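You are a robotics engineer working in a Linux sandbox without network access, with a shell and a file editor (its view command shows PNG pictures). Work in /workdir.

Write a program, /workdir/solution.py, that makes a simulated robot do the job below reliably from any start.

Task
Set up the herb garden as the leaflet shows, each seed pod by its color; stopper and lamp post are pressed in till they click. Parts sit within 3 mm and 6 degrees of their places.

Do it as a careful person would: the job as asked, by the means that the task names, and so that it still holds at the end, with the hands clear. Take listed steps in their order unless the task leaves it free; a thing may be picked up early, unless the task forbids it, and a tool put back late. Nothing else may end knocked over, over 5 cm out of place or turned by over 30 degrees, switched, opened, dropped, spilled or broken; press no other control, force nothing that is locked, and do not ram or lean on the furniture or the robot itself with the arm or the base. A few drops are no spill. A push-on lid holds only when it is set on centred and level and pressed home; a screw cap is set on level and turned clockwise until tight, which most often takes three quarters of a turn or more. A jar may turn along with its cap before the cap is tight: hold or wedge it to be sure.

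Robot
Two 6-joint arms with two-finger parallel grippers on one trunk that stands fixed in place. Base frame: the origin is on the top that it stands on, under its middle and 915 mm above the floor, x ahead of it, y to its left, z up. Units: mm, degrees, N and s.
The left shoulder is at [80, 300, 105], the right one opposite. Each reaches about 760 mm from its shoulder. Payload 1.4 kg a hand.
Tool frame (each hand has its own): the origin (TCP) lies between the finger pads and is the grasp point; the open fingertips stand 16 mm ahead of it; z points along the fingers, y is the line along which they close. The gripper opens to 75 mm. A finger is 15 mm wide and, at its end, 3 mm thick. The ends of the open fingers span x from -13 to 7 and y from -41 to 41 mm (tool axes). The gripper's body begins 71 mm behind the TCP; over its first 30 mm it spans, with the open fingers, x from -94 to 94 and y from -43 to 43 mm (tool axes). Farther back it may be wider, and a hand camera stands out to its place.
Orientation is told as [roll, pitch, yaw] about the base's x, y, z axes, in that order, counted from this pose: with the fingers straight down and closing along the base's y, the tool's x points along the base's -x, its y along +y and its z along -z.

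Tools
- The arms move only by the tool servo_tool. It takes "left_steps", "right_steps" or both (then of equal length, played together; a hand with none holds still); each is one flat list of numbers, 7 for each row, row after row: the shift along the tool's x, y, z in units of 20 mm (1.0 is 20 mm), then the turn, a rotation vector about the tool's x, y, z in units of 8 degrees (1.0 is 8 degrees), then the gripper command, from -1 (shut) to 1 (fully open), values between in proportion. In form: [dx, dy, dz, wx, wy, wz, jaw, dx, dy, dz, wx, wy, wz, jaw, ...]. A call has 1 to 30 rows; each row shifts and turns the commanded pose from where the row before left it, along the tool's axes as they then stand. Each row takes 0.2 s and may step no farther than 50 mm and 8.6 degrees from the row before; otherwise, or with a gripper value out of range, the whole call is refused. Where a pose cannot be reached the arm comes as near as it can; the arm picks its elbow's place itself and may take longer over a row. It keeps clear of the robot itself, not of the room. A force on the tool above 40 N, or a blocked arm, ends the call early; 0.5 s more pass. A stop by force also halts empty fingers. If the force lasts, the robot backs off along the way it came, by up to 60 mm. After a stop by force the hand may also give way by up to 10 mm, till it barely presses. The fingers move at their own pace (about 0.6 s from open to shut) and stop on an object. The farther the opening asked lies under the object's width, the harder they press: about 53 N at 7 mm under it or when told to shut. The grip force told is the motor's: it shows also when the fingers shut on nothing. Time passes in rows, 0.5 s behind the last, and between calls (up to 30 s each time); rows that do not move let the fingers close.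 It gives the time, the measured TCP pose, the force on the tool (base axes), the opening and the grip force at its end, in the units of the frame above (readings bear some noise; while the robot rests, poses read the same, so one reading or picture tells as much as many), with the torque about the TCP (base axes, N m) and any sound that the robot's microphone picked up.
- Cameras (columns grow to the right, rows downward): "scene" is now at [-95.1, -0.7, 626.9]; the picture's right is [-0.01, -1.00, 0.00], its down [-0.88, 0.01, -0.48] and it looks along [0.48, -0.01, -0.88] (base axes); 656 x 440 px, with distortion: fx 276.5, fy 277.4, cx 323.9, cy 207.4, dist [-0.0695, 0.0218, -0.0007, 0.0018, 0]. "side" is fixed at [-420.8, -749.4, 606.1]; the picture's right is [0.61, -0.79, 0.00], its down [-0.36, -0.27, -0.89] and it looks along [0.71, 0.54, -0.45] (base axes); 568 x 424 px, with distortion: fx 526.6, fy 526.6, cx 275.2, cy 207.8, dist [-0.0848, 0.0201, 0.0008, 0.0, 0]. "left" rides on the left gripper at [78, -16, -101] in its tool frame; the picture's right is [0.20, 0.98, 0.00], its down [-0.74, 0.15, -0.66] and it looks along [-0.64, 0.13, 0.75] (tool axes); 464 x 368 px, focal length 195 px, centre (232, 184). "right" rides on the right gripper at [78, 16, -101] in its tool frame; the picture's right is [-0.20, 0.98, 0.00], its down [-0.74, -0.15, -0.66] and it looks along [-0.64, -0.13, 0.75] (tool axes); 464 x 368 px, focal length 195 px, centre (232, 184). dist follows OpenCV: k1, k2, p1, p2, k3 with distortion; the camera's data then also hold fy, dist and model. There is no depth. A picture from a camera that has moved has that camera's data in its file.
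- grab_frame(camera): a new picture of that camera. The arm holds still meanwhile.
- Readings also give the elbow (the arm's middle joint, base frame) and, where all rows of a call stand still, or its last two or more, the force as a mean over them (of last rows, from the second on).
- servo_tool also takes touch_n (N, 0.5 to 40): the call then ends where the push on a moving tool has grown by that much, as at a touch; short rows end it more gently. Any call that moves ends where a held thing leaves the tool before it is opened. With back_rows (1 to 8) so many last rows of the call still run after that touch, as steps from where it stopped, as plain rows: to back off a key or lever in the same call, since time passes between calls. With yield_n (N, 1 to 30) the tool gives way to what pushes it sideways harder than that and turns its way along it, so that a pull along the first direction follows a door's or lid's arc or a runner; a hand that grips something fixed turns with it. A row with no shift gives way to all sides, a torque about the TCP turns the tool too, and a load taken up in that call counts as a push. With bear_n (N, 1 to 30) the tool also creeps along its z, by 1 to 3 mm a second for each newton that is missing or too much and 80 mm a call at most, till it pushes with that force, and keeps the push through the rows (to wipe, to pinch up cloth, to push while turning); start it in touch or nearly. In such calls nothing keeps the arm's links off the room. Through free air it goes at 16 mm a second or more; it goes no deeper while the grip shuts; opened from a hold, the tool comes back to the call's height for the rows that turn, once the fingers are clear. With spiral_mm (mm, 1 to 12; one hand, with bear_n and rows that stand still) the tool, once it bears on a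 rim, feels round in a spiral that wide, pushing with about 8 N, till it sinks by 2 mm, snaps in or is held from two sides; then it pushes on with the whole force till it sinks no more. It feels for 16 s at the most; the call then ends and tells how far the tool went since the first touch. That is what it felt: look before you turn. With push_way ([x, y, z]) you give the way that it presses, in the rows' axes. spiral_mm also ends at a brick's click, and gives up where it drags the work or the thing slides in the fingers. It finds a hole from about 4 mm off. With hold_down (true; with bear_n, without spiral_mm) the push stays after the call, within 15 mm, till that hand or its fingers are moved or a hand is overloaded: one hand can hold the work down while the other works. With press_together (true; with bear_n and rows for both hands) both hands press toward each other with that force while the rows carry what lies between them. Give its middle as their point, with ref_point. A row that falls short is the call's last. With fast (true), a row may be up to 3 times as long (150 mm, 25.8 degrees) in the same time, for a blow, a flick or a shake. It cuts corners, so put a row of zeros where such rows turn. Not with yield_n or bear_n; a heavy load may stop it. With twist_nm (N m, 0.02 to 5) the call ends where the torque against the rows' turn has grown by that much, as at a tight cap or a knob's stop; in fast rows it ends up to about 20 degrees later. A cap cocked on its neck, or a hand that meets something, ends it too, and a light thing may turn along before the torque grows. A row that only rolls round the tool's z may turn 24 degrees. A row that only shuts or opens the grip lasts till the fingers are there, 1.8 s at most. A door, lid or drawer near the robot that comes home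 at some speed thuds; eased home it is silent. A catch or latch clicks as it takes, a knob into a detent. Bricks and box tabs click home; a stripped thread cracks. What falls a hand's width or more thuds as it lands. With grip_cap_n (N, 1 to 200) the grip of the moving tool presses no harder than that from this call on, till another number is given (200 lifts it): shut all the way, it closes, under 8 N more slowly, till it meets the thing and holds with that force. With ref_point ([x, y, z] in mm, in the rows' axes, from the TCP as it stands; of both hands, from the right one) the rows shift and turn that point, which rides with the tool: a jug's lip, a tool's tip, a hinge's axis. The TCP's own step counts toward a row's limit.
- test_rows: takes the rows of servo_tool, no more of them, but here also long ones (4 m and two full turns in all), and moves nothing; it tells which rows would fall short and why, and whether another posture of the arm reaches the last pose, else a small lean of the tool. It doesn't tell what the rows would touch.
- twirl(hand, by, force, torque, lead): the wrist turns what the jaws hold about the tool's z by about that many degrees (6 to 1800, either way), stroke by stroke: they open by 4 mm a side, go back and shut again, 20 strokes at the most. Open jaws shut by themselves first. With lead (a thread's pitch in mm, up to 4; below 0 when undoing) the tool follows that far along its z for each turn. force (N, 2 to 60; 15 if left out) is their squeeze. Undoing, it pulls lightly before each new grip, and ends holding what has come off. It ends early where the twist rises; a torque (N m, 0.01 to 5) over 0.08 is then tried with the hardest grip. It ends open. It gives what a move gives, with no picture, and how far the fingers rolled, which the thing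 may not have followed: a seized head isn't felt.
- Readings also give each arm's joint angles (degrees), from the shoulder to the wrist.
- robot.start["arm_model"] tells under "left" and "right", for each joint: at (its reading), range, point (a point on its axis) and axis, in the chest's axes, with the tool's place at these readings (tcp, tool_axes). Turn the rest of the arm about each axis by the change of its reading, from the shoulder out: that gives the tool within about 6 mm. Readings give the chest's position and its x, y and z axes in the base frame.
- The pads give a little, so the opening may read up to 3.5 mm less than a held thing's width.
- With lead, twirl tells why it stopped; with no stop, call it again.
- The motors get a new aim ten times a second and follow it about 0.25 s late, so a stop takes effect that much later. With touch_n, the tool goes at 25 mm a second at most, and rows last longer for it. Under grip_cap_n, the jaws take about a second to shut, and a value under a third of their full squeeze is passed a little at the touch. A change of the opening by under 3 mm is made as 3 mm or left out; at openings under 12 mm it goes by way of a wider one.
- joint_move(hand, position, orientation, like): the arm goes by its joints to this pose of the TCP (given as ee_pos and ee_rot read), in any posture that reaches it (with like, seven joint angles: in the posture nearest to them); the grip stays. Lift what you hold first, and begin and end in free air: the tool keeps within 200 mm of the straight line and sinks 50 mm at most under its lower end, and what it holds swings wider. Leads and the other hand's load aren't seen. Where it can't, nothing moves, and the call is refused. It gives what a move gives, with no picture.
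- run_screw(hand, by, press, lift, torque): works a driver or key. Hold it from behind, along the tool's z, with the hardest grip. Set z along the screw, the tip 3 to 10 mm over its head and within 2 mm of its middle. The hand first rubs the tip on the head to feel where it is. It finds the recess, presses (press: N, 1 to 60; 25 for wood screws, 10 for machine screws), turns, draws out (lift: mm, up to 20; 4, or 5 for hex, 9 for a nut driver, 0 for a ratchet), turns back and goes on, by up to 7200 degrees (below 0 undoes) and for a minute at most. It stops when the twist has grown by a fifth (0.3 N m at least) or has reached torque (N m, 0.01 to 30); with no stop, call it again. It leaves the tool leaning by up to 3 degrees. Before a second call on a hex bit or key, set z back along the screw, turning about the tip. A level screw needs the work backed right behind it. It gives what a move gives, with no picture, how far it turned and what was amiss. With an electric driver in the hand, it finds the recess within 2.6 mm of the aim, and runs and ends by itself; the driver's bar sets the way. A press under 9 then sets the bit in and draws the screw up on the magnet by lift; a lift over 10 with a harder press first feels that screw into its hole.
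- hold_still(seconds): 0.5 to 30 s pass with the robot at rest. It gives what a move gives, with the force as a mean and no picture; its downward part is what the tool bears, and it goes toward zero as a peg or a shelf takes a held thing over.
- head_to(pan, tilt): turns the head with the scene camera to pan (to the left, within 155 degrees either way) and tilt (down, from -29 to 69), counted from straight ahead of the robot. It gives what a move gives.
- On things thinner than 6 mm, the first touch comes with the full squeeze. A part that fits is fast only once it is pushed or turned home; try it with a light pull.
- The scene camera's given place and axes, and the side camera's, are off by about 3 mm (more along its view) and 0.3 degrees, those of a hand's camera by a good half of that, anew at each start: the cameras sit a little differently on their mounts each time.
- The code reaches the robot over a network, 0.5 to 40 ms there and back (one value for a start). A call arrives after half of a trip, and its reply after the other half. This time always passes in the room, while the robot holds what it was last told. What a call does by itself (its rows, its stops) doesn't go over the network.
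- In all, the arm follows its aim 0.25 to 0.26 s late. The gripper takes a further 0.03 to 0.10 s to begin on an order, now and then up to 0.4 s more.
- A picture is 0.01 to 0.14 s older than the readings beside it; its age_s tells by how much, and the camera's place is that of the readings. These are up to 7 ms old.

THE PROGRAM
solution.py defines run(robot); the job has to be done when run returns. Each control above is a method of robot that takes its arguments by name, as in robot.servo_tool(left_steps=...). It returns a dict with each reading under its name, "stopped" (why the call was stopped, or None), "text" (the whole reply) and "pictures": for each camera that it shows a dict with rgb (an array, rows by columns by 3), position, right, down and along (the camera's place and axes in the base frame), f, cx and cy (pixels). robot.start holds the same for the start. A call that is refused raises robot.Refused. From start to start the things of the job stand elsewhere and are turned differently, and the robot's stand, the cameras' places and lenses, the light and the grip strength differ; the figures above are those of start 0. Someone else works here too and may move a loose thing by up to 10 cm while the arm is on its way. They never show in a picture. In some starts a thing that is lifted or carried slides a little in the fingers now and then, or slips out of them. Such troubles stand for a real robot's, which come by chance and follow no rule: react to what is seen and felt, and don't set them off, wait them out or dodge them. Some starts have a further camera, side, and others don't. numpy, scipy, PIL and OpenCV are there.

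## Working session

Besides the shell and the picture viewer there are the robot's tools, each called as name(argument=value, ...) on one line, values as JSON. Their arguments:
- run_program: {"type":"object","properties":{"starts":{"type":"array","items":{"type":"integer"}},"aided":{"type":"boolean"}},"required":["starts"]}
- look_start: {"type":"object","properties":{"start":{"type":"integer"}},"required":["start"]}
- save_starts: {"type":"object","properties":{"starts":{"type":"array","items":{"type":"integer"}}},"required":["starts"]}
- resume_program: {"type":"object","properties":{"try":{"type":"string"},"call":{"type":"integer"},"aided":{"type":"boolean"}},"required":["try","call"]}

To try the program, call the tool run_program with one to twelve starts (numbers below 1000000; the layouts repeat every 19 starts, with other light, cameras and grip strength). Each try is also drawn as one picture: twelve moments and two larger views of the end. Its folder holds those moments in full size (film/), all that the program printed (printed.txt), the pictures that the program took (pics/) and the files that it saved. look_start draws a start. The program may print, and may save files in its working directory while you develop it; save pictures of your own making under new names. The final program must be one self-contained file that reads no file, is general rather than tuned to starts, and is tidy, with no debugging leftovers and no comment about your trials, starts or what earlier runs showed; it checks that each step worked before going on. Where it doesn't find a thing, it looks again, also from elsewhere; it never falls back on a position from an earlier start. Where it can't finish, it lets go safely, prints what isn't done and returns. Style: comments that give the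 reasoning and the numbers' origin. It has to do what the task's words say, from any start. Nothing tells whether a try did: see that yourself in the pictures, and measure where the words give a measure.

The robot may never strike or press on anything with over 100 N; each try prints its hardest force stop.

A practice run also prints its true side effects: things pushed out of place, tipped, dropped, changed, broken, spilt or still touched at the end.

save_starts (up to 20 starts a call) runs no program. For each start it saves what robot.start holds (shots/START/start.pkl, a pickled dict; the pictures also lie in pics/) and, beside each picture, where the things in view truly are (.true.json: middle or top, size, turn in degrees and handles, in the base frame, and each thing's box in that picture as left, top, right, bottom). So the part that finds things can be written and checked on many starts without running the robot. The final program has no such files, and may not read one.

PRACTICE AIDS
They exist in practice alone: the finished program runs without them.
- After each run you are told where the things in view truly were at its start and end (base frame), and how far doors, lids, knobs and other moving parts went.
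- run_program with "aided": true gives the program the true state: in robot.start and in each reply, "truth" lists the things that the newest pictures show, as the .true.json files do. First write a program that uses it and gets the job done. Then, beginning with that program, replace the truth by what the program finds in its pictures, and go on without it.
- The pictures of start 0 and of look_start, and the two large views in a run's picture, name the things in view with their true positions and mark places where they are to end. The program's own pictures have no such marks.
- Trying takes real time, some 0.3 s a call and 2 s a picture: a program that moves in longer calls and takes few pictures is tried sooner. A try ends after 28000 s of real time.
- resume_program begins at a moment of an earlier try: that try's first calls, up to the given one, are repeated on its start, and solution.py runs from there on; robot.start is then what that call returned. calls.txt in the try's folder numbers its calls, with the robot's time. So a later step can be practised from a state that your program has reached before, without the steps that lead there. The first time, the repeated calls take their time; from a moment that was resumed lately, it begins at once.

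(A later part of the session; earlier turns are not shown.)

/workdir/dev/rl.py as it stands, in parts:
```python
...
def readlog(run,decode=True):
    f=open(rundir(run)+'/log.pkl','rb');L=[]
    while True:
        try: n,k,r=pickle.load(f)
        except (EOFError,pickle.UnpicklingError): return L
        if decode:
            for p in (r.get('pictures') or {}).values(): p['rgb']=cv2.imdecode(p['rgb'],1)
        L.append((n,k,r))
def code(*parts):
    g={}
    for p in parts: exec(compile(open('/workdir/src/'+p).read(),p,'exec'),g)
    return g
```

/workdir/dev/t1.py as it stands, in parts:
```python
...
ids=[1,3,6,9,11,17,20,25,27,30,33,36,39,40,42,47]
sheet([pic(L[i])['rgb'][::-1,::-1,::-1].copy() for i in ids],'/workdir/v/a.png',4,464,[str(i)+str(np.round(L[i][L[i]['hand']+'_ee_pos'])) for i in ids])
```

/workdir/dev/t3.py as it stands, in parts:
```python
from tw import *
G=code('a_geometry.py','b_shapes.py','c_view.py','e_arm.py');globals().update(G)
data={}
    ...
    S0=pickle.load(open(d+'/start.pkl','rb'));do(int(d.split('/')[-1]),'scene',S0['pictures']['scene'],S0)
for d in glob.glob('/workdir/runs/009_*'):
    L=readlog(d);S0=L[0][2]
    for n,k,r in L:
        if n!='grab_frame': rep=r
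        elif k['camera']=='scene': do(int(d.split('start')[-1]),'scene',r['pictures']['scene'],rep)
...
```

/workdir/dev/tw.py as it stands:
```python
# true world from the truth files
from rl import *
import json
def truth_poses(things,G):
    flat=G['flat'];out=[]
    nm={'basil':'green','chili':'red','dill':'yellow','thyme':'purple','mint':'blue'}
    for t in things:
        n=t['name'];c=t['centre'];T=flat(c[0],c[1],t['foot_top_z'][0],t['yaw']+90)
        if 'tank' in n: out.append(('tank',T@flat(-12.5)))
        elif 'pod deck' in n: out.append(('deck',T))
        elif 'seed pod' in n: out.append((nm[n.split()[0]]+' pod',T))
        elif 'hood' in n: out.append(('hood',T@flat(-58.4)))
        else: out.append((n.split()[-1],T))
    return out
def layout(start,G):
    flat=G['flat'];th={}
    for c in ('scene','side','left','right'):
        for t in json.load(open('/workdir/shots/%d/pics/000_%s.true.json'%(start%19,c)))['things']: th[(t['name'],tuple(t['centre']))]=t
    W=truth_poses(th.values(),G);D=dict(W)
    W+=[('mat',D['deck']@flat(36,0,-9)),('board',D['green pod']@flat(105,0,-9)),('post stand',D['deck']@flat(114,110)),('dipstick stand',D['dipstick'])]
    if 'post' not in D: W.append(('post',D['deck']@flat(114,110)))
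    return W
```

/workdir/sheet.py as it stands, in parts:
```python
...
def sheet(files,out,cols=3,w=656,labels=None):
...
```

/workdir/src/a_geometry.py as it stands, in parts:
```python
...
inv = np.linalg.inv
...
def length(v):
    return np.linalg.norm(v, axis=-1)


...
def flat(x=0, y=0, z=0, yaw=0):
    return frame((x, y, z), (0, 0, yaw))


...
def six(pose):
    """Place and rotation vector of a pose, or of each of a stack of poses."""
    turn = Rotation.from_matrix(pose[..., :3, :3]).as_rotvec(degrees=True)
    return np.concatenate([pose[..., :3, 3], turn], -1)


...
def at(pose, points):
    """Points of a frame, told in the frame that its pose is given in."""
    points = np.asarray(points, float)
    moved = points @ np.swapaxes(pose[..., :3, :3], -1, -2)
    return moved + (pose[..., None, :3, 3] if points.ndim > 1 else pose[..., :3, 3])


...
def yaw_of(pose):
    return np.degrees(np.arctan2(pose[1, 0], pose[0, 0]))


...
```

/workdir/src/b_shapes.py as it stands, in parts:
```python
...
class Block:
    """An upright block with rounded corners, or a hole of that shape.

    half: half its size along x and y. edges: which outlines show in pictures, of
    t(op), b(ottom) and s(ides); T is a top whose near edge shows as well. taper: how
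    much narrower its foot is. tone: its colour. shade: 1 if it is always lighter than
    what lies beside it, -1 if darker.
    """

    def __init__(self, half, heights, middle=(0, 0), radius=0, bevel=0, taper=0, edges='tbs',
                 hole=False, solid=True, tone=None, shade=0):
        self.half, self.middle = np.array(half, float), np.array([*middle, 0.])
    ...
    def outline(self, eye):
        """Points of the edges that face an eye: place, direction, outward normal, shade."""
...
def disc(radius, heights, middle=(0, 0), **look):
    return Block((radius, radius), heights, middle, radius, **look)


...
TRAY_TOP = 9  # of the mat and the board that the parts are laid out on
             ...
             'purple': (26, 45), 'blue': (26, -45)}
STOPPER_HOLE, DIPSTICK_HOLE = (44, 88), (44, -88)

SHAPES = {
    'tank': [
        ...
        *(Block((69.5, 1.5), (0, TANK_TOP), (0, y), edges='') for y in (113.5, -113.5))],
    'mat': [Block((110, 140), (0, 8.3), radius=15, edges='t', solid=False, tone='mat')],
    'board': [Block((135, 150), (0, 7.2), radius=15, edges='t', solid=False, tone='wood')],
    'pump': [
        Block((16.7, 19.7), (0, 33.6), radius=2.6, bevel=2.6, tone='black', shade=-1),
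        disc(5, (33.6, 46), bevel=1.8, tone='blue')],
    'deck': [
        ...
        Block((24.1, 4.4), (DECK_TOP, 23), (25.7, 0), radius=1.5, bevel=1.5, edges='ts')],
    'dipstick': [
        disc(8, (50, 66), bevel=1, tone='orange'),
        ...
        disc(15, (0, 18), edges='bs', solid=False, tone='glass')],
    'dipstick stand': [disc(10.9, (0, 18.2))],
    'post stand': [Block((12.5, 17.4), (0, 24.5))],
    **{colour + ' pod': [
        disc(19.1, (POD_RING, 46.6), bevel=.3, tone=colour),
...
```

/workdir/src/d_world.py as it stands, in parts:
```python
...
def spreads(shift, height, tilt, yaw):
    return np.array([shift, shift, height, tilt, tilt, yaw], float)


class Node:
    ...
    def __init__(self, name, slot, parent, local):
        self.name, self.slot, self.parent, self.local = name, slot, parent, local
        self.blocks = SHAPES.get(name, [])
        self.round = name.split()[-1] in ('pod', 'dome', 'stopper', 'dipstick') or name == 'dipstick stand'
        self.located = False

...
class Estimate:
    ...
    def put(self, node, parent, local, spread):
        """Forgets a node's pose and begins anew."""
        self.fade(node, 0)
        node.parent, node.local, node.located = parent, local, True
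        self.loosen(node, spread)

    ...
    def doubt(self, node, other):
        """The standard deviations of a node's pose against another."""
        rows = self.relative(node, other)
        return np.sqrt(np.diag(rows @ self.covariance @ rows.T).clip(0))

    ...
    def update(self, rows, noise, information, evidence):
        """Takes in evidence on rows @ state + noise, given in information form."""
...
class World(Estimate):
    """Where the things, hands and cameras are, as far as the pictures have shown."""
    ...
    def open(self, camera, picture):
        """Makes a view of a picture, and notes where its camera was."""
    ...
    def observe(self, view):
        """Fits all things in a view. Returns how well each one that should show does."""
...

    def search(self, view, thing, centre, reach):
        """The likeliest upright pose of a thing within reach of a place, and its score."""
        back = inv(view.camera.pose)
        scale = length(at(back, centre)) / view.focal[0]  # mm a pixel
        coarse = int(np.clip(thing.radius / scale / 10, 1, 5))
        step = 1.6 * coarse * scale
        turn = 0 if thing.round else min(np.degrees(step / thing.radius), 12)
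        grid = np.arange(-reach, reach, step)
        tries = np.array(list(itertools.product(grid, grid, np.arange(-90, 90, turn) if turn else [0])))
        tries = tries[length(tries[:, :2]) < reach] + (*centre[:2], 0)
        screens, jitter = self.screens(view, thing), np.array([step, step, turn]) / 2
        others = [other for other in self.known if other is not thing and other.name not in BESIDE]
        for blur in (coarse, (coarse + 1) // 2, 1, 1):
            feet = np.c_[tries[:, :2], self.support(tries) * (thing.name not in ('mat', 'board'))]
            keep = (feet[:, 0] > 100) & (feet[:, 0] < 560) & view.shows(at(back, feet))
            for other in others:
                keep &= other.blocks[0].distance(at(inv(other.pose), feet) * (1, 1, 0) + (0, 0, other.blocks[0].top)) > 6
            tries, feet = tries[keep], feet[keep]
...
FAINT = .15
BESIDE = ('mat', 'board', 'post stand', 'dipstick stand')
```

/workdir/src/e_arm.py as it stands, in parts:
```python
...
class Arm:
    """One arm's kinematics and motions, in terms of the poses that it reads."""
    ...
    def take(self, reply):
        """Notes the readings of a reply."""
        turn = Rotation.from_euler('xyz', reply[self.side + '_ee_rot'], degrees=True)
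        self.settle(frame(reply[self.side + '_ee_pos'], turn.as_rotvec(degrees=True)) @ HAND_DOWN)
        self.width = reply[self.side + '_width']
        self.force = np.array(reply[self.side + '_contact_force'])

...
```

```bash
cd /workdir; python - <<'E'
s=open('src/b_shapes.py').read()
s=s.replace("""    'mat': [Block((110, 140), (0, 8.3), radius=15, edges='t', solid=False, tone='mat')],
""","""    'mat': [
        Block((110, 140), (0, 8.3), radius=15, edges='t', solid=False, tone='mat'),
        disc(10.9, (TRAY_TOP, 27.2), STANDS['dipstick']),
        Block((12.5, 17.4), (TRAY_TOP, 33.5), STANDS['post'])],
""")
s=s.replace("""    'dipstick stand': [disc(10.9, (0, 18.2))],
    'post stand': [Block((12.5, 17.4), (0, 24.5))],
""","")
s=s.replace("""STOPPER_HOLE, DIPSTICK_HOLE = (44, 88), (44, -88)
""","""STOPPER_HOLE, DIPSTICK_HOLE = (44, 88), (44, -88)
STANDS = {'dipstick': (78, 40), 'post': (78.2, 110.2)}  # sleeves on the mat that hold these upright
""")
open('src/b_shapes.py','w').write(s)
s=open('src/d_world.py').read()
s=s.replace(" or name == 'dipstick stand'","").replace("BESIDE = ('mat', 'board', 'post stand', 'dipstick stand')","BESIDE = ('mat', 'board')")
s=s.replace("    def search(self, view, thing, centre, reach):","    def search(self, view, thing, centre, reach, yaw=0, swing=90):")
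s=s.replace("np.arange(-90, 90, turn) if turn else [0])))","np.arange(-swing, swing, turn) if turn else [0])))")
s=s.replace("+ (*centre[:2], 0)","+ (*centre[:2], yaw)")
open('src/d_world.py','w').write(s)
s=open('dev/tw.py').read()
s=s.replace(",('post stand',D['deck']@flat(114,110)),('dipstick stand',D['dipstick'])","")
s+='''
def overlay(w,v,z=2,things=None,box=None):
    im=cv2.resize(v.rgb[:,:,::-1],None,fx=z,fy=z,interpolation=cv2.INTER_CUBIC);U=[]
    for t in things or w.known:
        px=w.outline(v,t).pixels;U.append(px)
        for u in px: cv2.circle(im,tuple(np.round(((u+.5)*z-.5)*16).astype(int)),14,(255,0,255),-1,cv2.LINE_AA,4)
    if box is not None:
        c,r=box;x0,y0=np.clip(np.round(np.array(c)-r).astype(int),0,v.size-2*r);im=im[y0*z:(y0+2*r)*z,x0*z:(x0+2*r)*z]
    return im if v.name=='scene' else im[::-1,::-1].copy()
'''
open('dev/tw.py','w').write(s)
E
cd dev; cat > t4.py <<'E'
from tw import *
import time
G=code('a_geometry.py','b_shapes.py','c_view.py','d_world.py','e_arm.py');globals().update(G)
ims=[]
for d in sorted(glob.glob('/workdir/runs/009_*'))[1:3]:
    L=readlog(d);start=int(d.split('start')[-1]);W=layout(start,G)
    class R: start=L[0][2]
    arms={s:Arm(R,s) for s in ('left','right')};w=World(R.start,arms);V=[]
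    print(d)
    def find(t,v,c,reach,**k):
        T,s=w.search(v,t,np.array(c,float),reach,**k)
        w.put(t,None,T,spreads(4,.3,.1,0 if t.round else 3))
    def err(t): return min((six(inv(P)@t.pose) for n,P in W if n==t.name),key=lambda e:length(e[:2]))
    for n,k,r in L[1:]:
        if n!='grab_frame':
            for a in arms.values(): a.take(r)
            continue
        c=k['camera'];t0=time.time();v=w.open(c,r['pictures'][c])
        if c=='scene':
            if not w['tank'].located:
                find(w['tank'],v,(300,0,0),300);find(w['mat'],v,(300,350,0),300)
                for n in ('deck','pump','stopper','dipstick'): find(w[n],v,w['mat'].place,220)
                find(w['post'],v,at(w['mat'].pose,(*STANDS['post'],0)),5,yaw=yaw_of(w['mat'].pose),swing=5)
            else:
                find(w['board'],v,(300,-400,0),300)
                for t in w.things:
                    if not t.located: find(t,v,w['board'].place,220)
        sc=w.observe(v);print(c,'%.1fs'%(time.time()-t0),' '.join('%s %.2f'%(t.name.split()[0],s) for t,s in sc.items()),v.counter.round(2).tolist())
        if c!='scene': print('    E',six(inv(arms[c].pose)@w.hands[c].pose),'sd',w.doubt(w.hands[c],w['tank']))
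        if start==40004: ims.append(overlay(w,v))
    for t in w.known: print('  %-12s'%t.name,err(t),w.doubt(t,w['tank']))
sheet([ims[i] for i in (1,2,3,4,5,6)],'/workdir/v/a.png',2,928)
E
python t4.py
```

```text
/workdir/runs/009_start40004
scene 6.7s tank 0.72 mat 0.34 deck 0.49 pump 0.74 post 0.42 stopper 0.87 dipstick 0.74 [5.320000171661377, 0.2800000011920929, 0.46000000834465027]
scene 3.8s tank 0.68 mat 0.31 pump 0.64 deck 0.35 dipstick 0.70 stopper 0.81 post 0.43 board 0.83 hood 0.87 green 0.54 red 0.66 yellow 0.65 purple 0.52 blue 0.67 dome 0.47 dome 0.47 dome 0.44 dome 0.39 [5.349999904632568, 0.25, 0.47999998927116394]
left 0.6s tank 0.67 mat 0.62 pump 0.54 deck 0.78 dipstick 0.75 stopper 0.91 post 0.09 [5.369999885559082, 0.2199999988079071, 0.3700000047683716]
    E [ 0.6 -0.7  2.3  0.6  0.3 -0.8] sd [1.9 1.6 1.8 0.3 0.3 0.2]
left 0.3s tank 0.62 mat 0.60 pump 0.60 deck 0.66 dipstick 0.76 stopper 0.98 post 0.01 [5.369999885559082, 0.2199999988079071, 0.3799999952316284]
    E [-2.2  0.4  1.2  0.8  0.6 -0.1] sd [1.6 1.4 1.7 0.2 0.2 0.2]
left 0.5s tank 0.65 mat 0.82 board 1.11 pump 0.67 deck 0.65 stopper 0.97 hood 0.64 dome -0.05 [5.360000133514404, 0.23999999463558197, 0.4099999964237213]
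    E [-1.5  3.5  0.4 -1.   1.1  0.4] sd [1.6 1.4 1.6 0.2 0.2 0.2]
right 0.7s board 1.14 hood 0.82 dome 1.23 green 0.87 red 0.76 blue 0.91 dome 1.15 dome 1.09 dome 1.07 [5.28000020980835, 0.25999999046325684, 0.4399999976158142]
    E [-0.1 -2.7 -2.9 -0.2 -1.1 -0.4] sd [1.8 1.5 1.8 0.3 0.3 0.2]
right 0.4s board 1.02 hood 0.74 dome 1.03 green 0.86 red 0.70 yellow 0.62 purple 0.83 blue 0.95 dome 1.10 dome 1.11 dome 1.09 [5.289999961853027, 0.25, 0.4300000071525574]
    E [-0.3 -2.6 -2.3 -0.9 -1.1 -0.5] sd [1.7 1.4 1.7 0.2 0.2 0.2]
right 0.6s tank 0.69 mat 0.54 board 0.84 pump 0.68 deck 0.59 dipstick 0.68 stopper 0.87 post 0.65 [5.289999961853027, 0.25, 0.41999998688697815]
    E [ 0.6 -3.7 -1.8 -0.9  0.5 -1. ] sd [1.6 1.4 1.6 0.2 0.2 0.2]
  tank         [ 1.8 -6.   0.2  0.  -0.2  0.2] [0. 0. 0. 0. 0. 0.]
  mat          [ 3.4 -2.   0.  -0.   0.1 -0.4] [0.5 0.3 0.4 0.1 0.1 0.1]
  board        [ 2.5 -5.4 -0.1 -0.1  0.1 -0.1] [0.7 0.5 0.6 0.1 0.1 0.1]
  pump         [ 3.8 -2.4 -0.2  0.  -0.  -0.6] [0.4 0.2 0.3 0.1 0.1 0.3]
  deck         [ 3.4 -1.8 -0.   0.1 -0.  -0.3] [0.4 0.3 0.4 0.1 0.1 0.1]
  dipstick     [ 2.9 -1.5  0.2  0.1  0.   4. ] [0.6 0.4 0.5 0.1 0.1 0.1]
  stopper      [ 3.4 -2.6 -0.1  0.  -0.   4. ] [0.4 0.3 0.4 0.1 0.1 0.1]
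  post         [  7.5   6.2  -0.3   0.   -0.  -37.3] [0.6 1.  0.6 0.1 0.1 1.4]
  hood         [ 2.4 -6.6  0.8  0.   0.   0. ] [0.6 0.5 0.6 0.1 0.1 0.1]
  dome         [ 3.  -5.1 -0.1 -0.  -0.  -3. ] [0.6 0.4 0.5 0.1 0.1 0.1]
  green pod    [ 2.1 -5.2 -0.3  0.   0.  -3. ] [0.7 0.5 0.6 0.1 0.1 0.1]
  red pod      [ 1.4 -5.3 -0.3  0.   0.  -3. ] [0.8 0.5 0.7 0.1 0.1 0.1]
  yellow pod   [ 2.6 -5.8  0.2 -0.  -0.  -3. ] [0.6 0.4 0.5 0.1 0.1 0.1]
  purple pod   [ 1.7 -5.1 -0.1 -0.   0.  -3. ] [0.6 0.5 0.5 0.1 0.1 0.1]
  blue pod     [ 1.  -5.1 -0.  -0.   0.  -3. ] [0.7 0.5 0.7 0.1 0.1 0.1]
  dome         [ 2.1 -5.1 -0.1 -0.  -0.  -3. ] [0.6 0.4 0.6 0.1 0.1 0.1]
  dome         [ 2.1 -6.  -0.  -0.   0.  -3. ] [0.7 0.4 0.6 0.1 0.1 0.1]
  dome         [ 2.3 -6.   0.  -0.   0.  -3. ] [0.8 0.5 0.7 0.1 0.1 0.1]
  dome         [142.  -14.3   0.    0.    0.   -3. ] [4.1 4.1 0.7 0.1 0.1 0.1]
/workdir/runs/009_start60006
scene 7.0s tank 0.74 mat 0.62 deck 0.88 pump 0.70 post 0.40 stopper 0.90 dipstick 0.71 [5.239999771118164, 0.23999999463558197, 0.36000001430511475]
scene 3.8s tank 0.72 mat 0.59 pump 0.65 deck 0.72 dipstick 0.66 stopper 0.92 post -0.07 board 1.05 hood 0.90 green 0.78 red 0.67 yellow 0.76 purple 0.76 blue 0.78 dome 1.23 dome 1.24 dome 1.21 dome 1.22 dome 0.96 [5.300000190734863, 0.25999999046325684, 0.4099999964237213]
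left 0.8s tank 0.67 mat 0.66 pump 0.59 deck 0.84 dipstick 0.69 stopper 0.96 post 0.21 [5.329999923706055, 0.20000000298023224, 0.33000001311302185]
    E [2.7 0.6 4.8 1.5 2.  1.7] sd [1.8 1.5 1.8 0.2 0.3 0.2]
left 0.6s tank 0.70 mat 0.70 pump 0.54 deck 0.77 dipstick 0.57 stopper 0.96 post 0.02 [5.309999942779541, 0.20999999344348907, 0.33000001311302185]
    E [0.6 1.9 1.5 1.2 2.  2.6] sd [1.6 1.4 1.7 0.2 0.2 0.2]
left 0.5s tank 0.68 mat 0.72 board 1.10 pump 0.60 deck 0.63 stopper 0.93 hood 0.59 dome 0.70 [5.289999961853027, 0.23999999463558197, 0.38999998569488525]
    E [ 1.1 10.3  2.  -1.7  2.1  3.3] sd [1.6 1.4 1.6 0.2 0.2 0.2]
right 0.6s board 1.09 hood 0.79 dome 1.15 green 0.76 red 0.74 purple 0.60 blue 0.81 dome 1.10 dome 1.07 dome 1.13 dome 0.99 [5.389999866485596, 0.20999999344348907, 0.4300000071525574]
    E [ 0.8  4.9  2.9 -1.5  3.2  2.8] sd [1.7 1.5 1.8 0.3 0.2 0.2]
right 0.5s board 0.97 hood 0.72 dome 1.11 green 0.87 red 0.66 yellow 0.67 purple 0.74 blue 0.91 dome 1.18 dome 1.14 dome 1.17 dome 0.89 [5.380000114440918, 0.23000000417232513, 0.4099999964237213]
    E [-0.8  5.2 -1.8 -1.2  3.6  1.7] sd [1.7 1.4 1.7 0.2 0.2 0.2]
right 0.5s tank -0.03 mat 0.31 board 0.07 pump -0.10 deck 0.18 dipstick -0.11 stopper 0.11 [5.329999923706055, 0.2199999988079071, 0.41999998688697815]
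    E [-3.6  2.3  0.4 -0.5  4.6  1.3] sd [1.8 1.8 2.2 0.3 0.3 0.3]
  tank         [ 2.5  0.4  0.3 -0.  -0.1 -0.4] [0. 0. 0. 0. 0. 0.]
  mat          [ 2.1  0.7 -0.1 -0.  -0.  -0.3] [0.5 0.3 0.4 0.1 0.1 0.1]
  board        [ 3.4 -1.9  0.2 -0.   0.  -0.1] [0.7 0.5 0.7 0.1 0.1 0.1]
  pump         [ 2.1  1.2 -0.1  0.  -0.1 -0.2] [0.4 0.3 0.4 0.1 0.1 0.4]
  deck         [ 2.   0.8  0.1  0.1  0.1 -0.3] [0.5 0.2 0.4 0.1 0.1 0.1]
  dipstick     [1.8 1.4 0.2 0.1 0.  1. ] [0.6 0.4 0.5 0.1 0.1 0.1]
  stopper      [ 1.4  1.2 -0.   0.  -0.   1. ] [0.5 0.3 0.4 0.1 0.1 0.1]
  post         [-4.4 -4.4 -0.5  0.  -0.1  8.7] [0.8 0.5 0.6 0.1 0.1 1.9]
  hood         [ 3.3 -1.7  0.5 -0.1  0.1 -0.1] [0.7 0.5 0.6 0.1 0.1 0.1]
  dome         [ 3.7 -0.7  0.1  0.   0.   1. ] [0.6 0.4 0.5 0.1 0.1 0.1]
  green pod    [ 3.1 -1.  -0.4  0.  -0.   1. ] [0.7 0.5 0.7 0.1 0.1 0.1]
  red pod      [ 3.1 -1.8 -0.5  0.  -0.1  1. ] [0.9 0.5 0.8 0.1 0.1 0.1]
  yellow pod   [ 3.4 -1.7  0.1 -0.1 -0.   1. ] [0.6 0.4 0.5 0.1 0.1 0.1]
  purple pod   [ 3.  -1.   0.2  0.  -0.   1. ] [0.6 0.5 0.6 0.1 0.1 0.1]
  blue pod     [ 2.7 -1.2 -0.1 -0.  -0.   1. ] [0.8 0.5 0.7 0.1 0.1 0.1]
  dome         [ 3.4 -0.6  0.1 -0.  -0.   1. ] [0.7 0.4 0.7 0.1 0.1 0.1]
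  dome         [ 3.5 -0.7 -0.   0.  -0.   1. ] [0.8 0.5 0.7 0.1 0.1 0.1]
  dome         [ 3.6 -0.7 -0.  -0.  -0.   1. ] [0.7 0.4 0.6 0.1 0.1 0.1]
  dome         [ 3.4 -1.2 -0.1  0.  -0.   1. ] [0.9 0.5 0.8 0.1 0.1 0.1]
```

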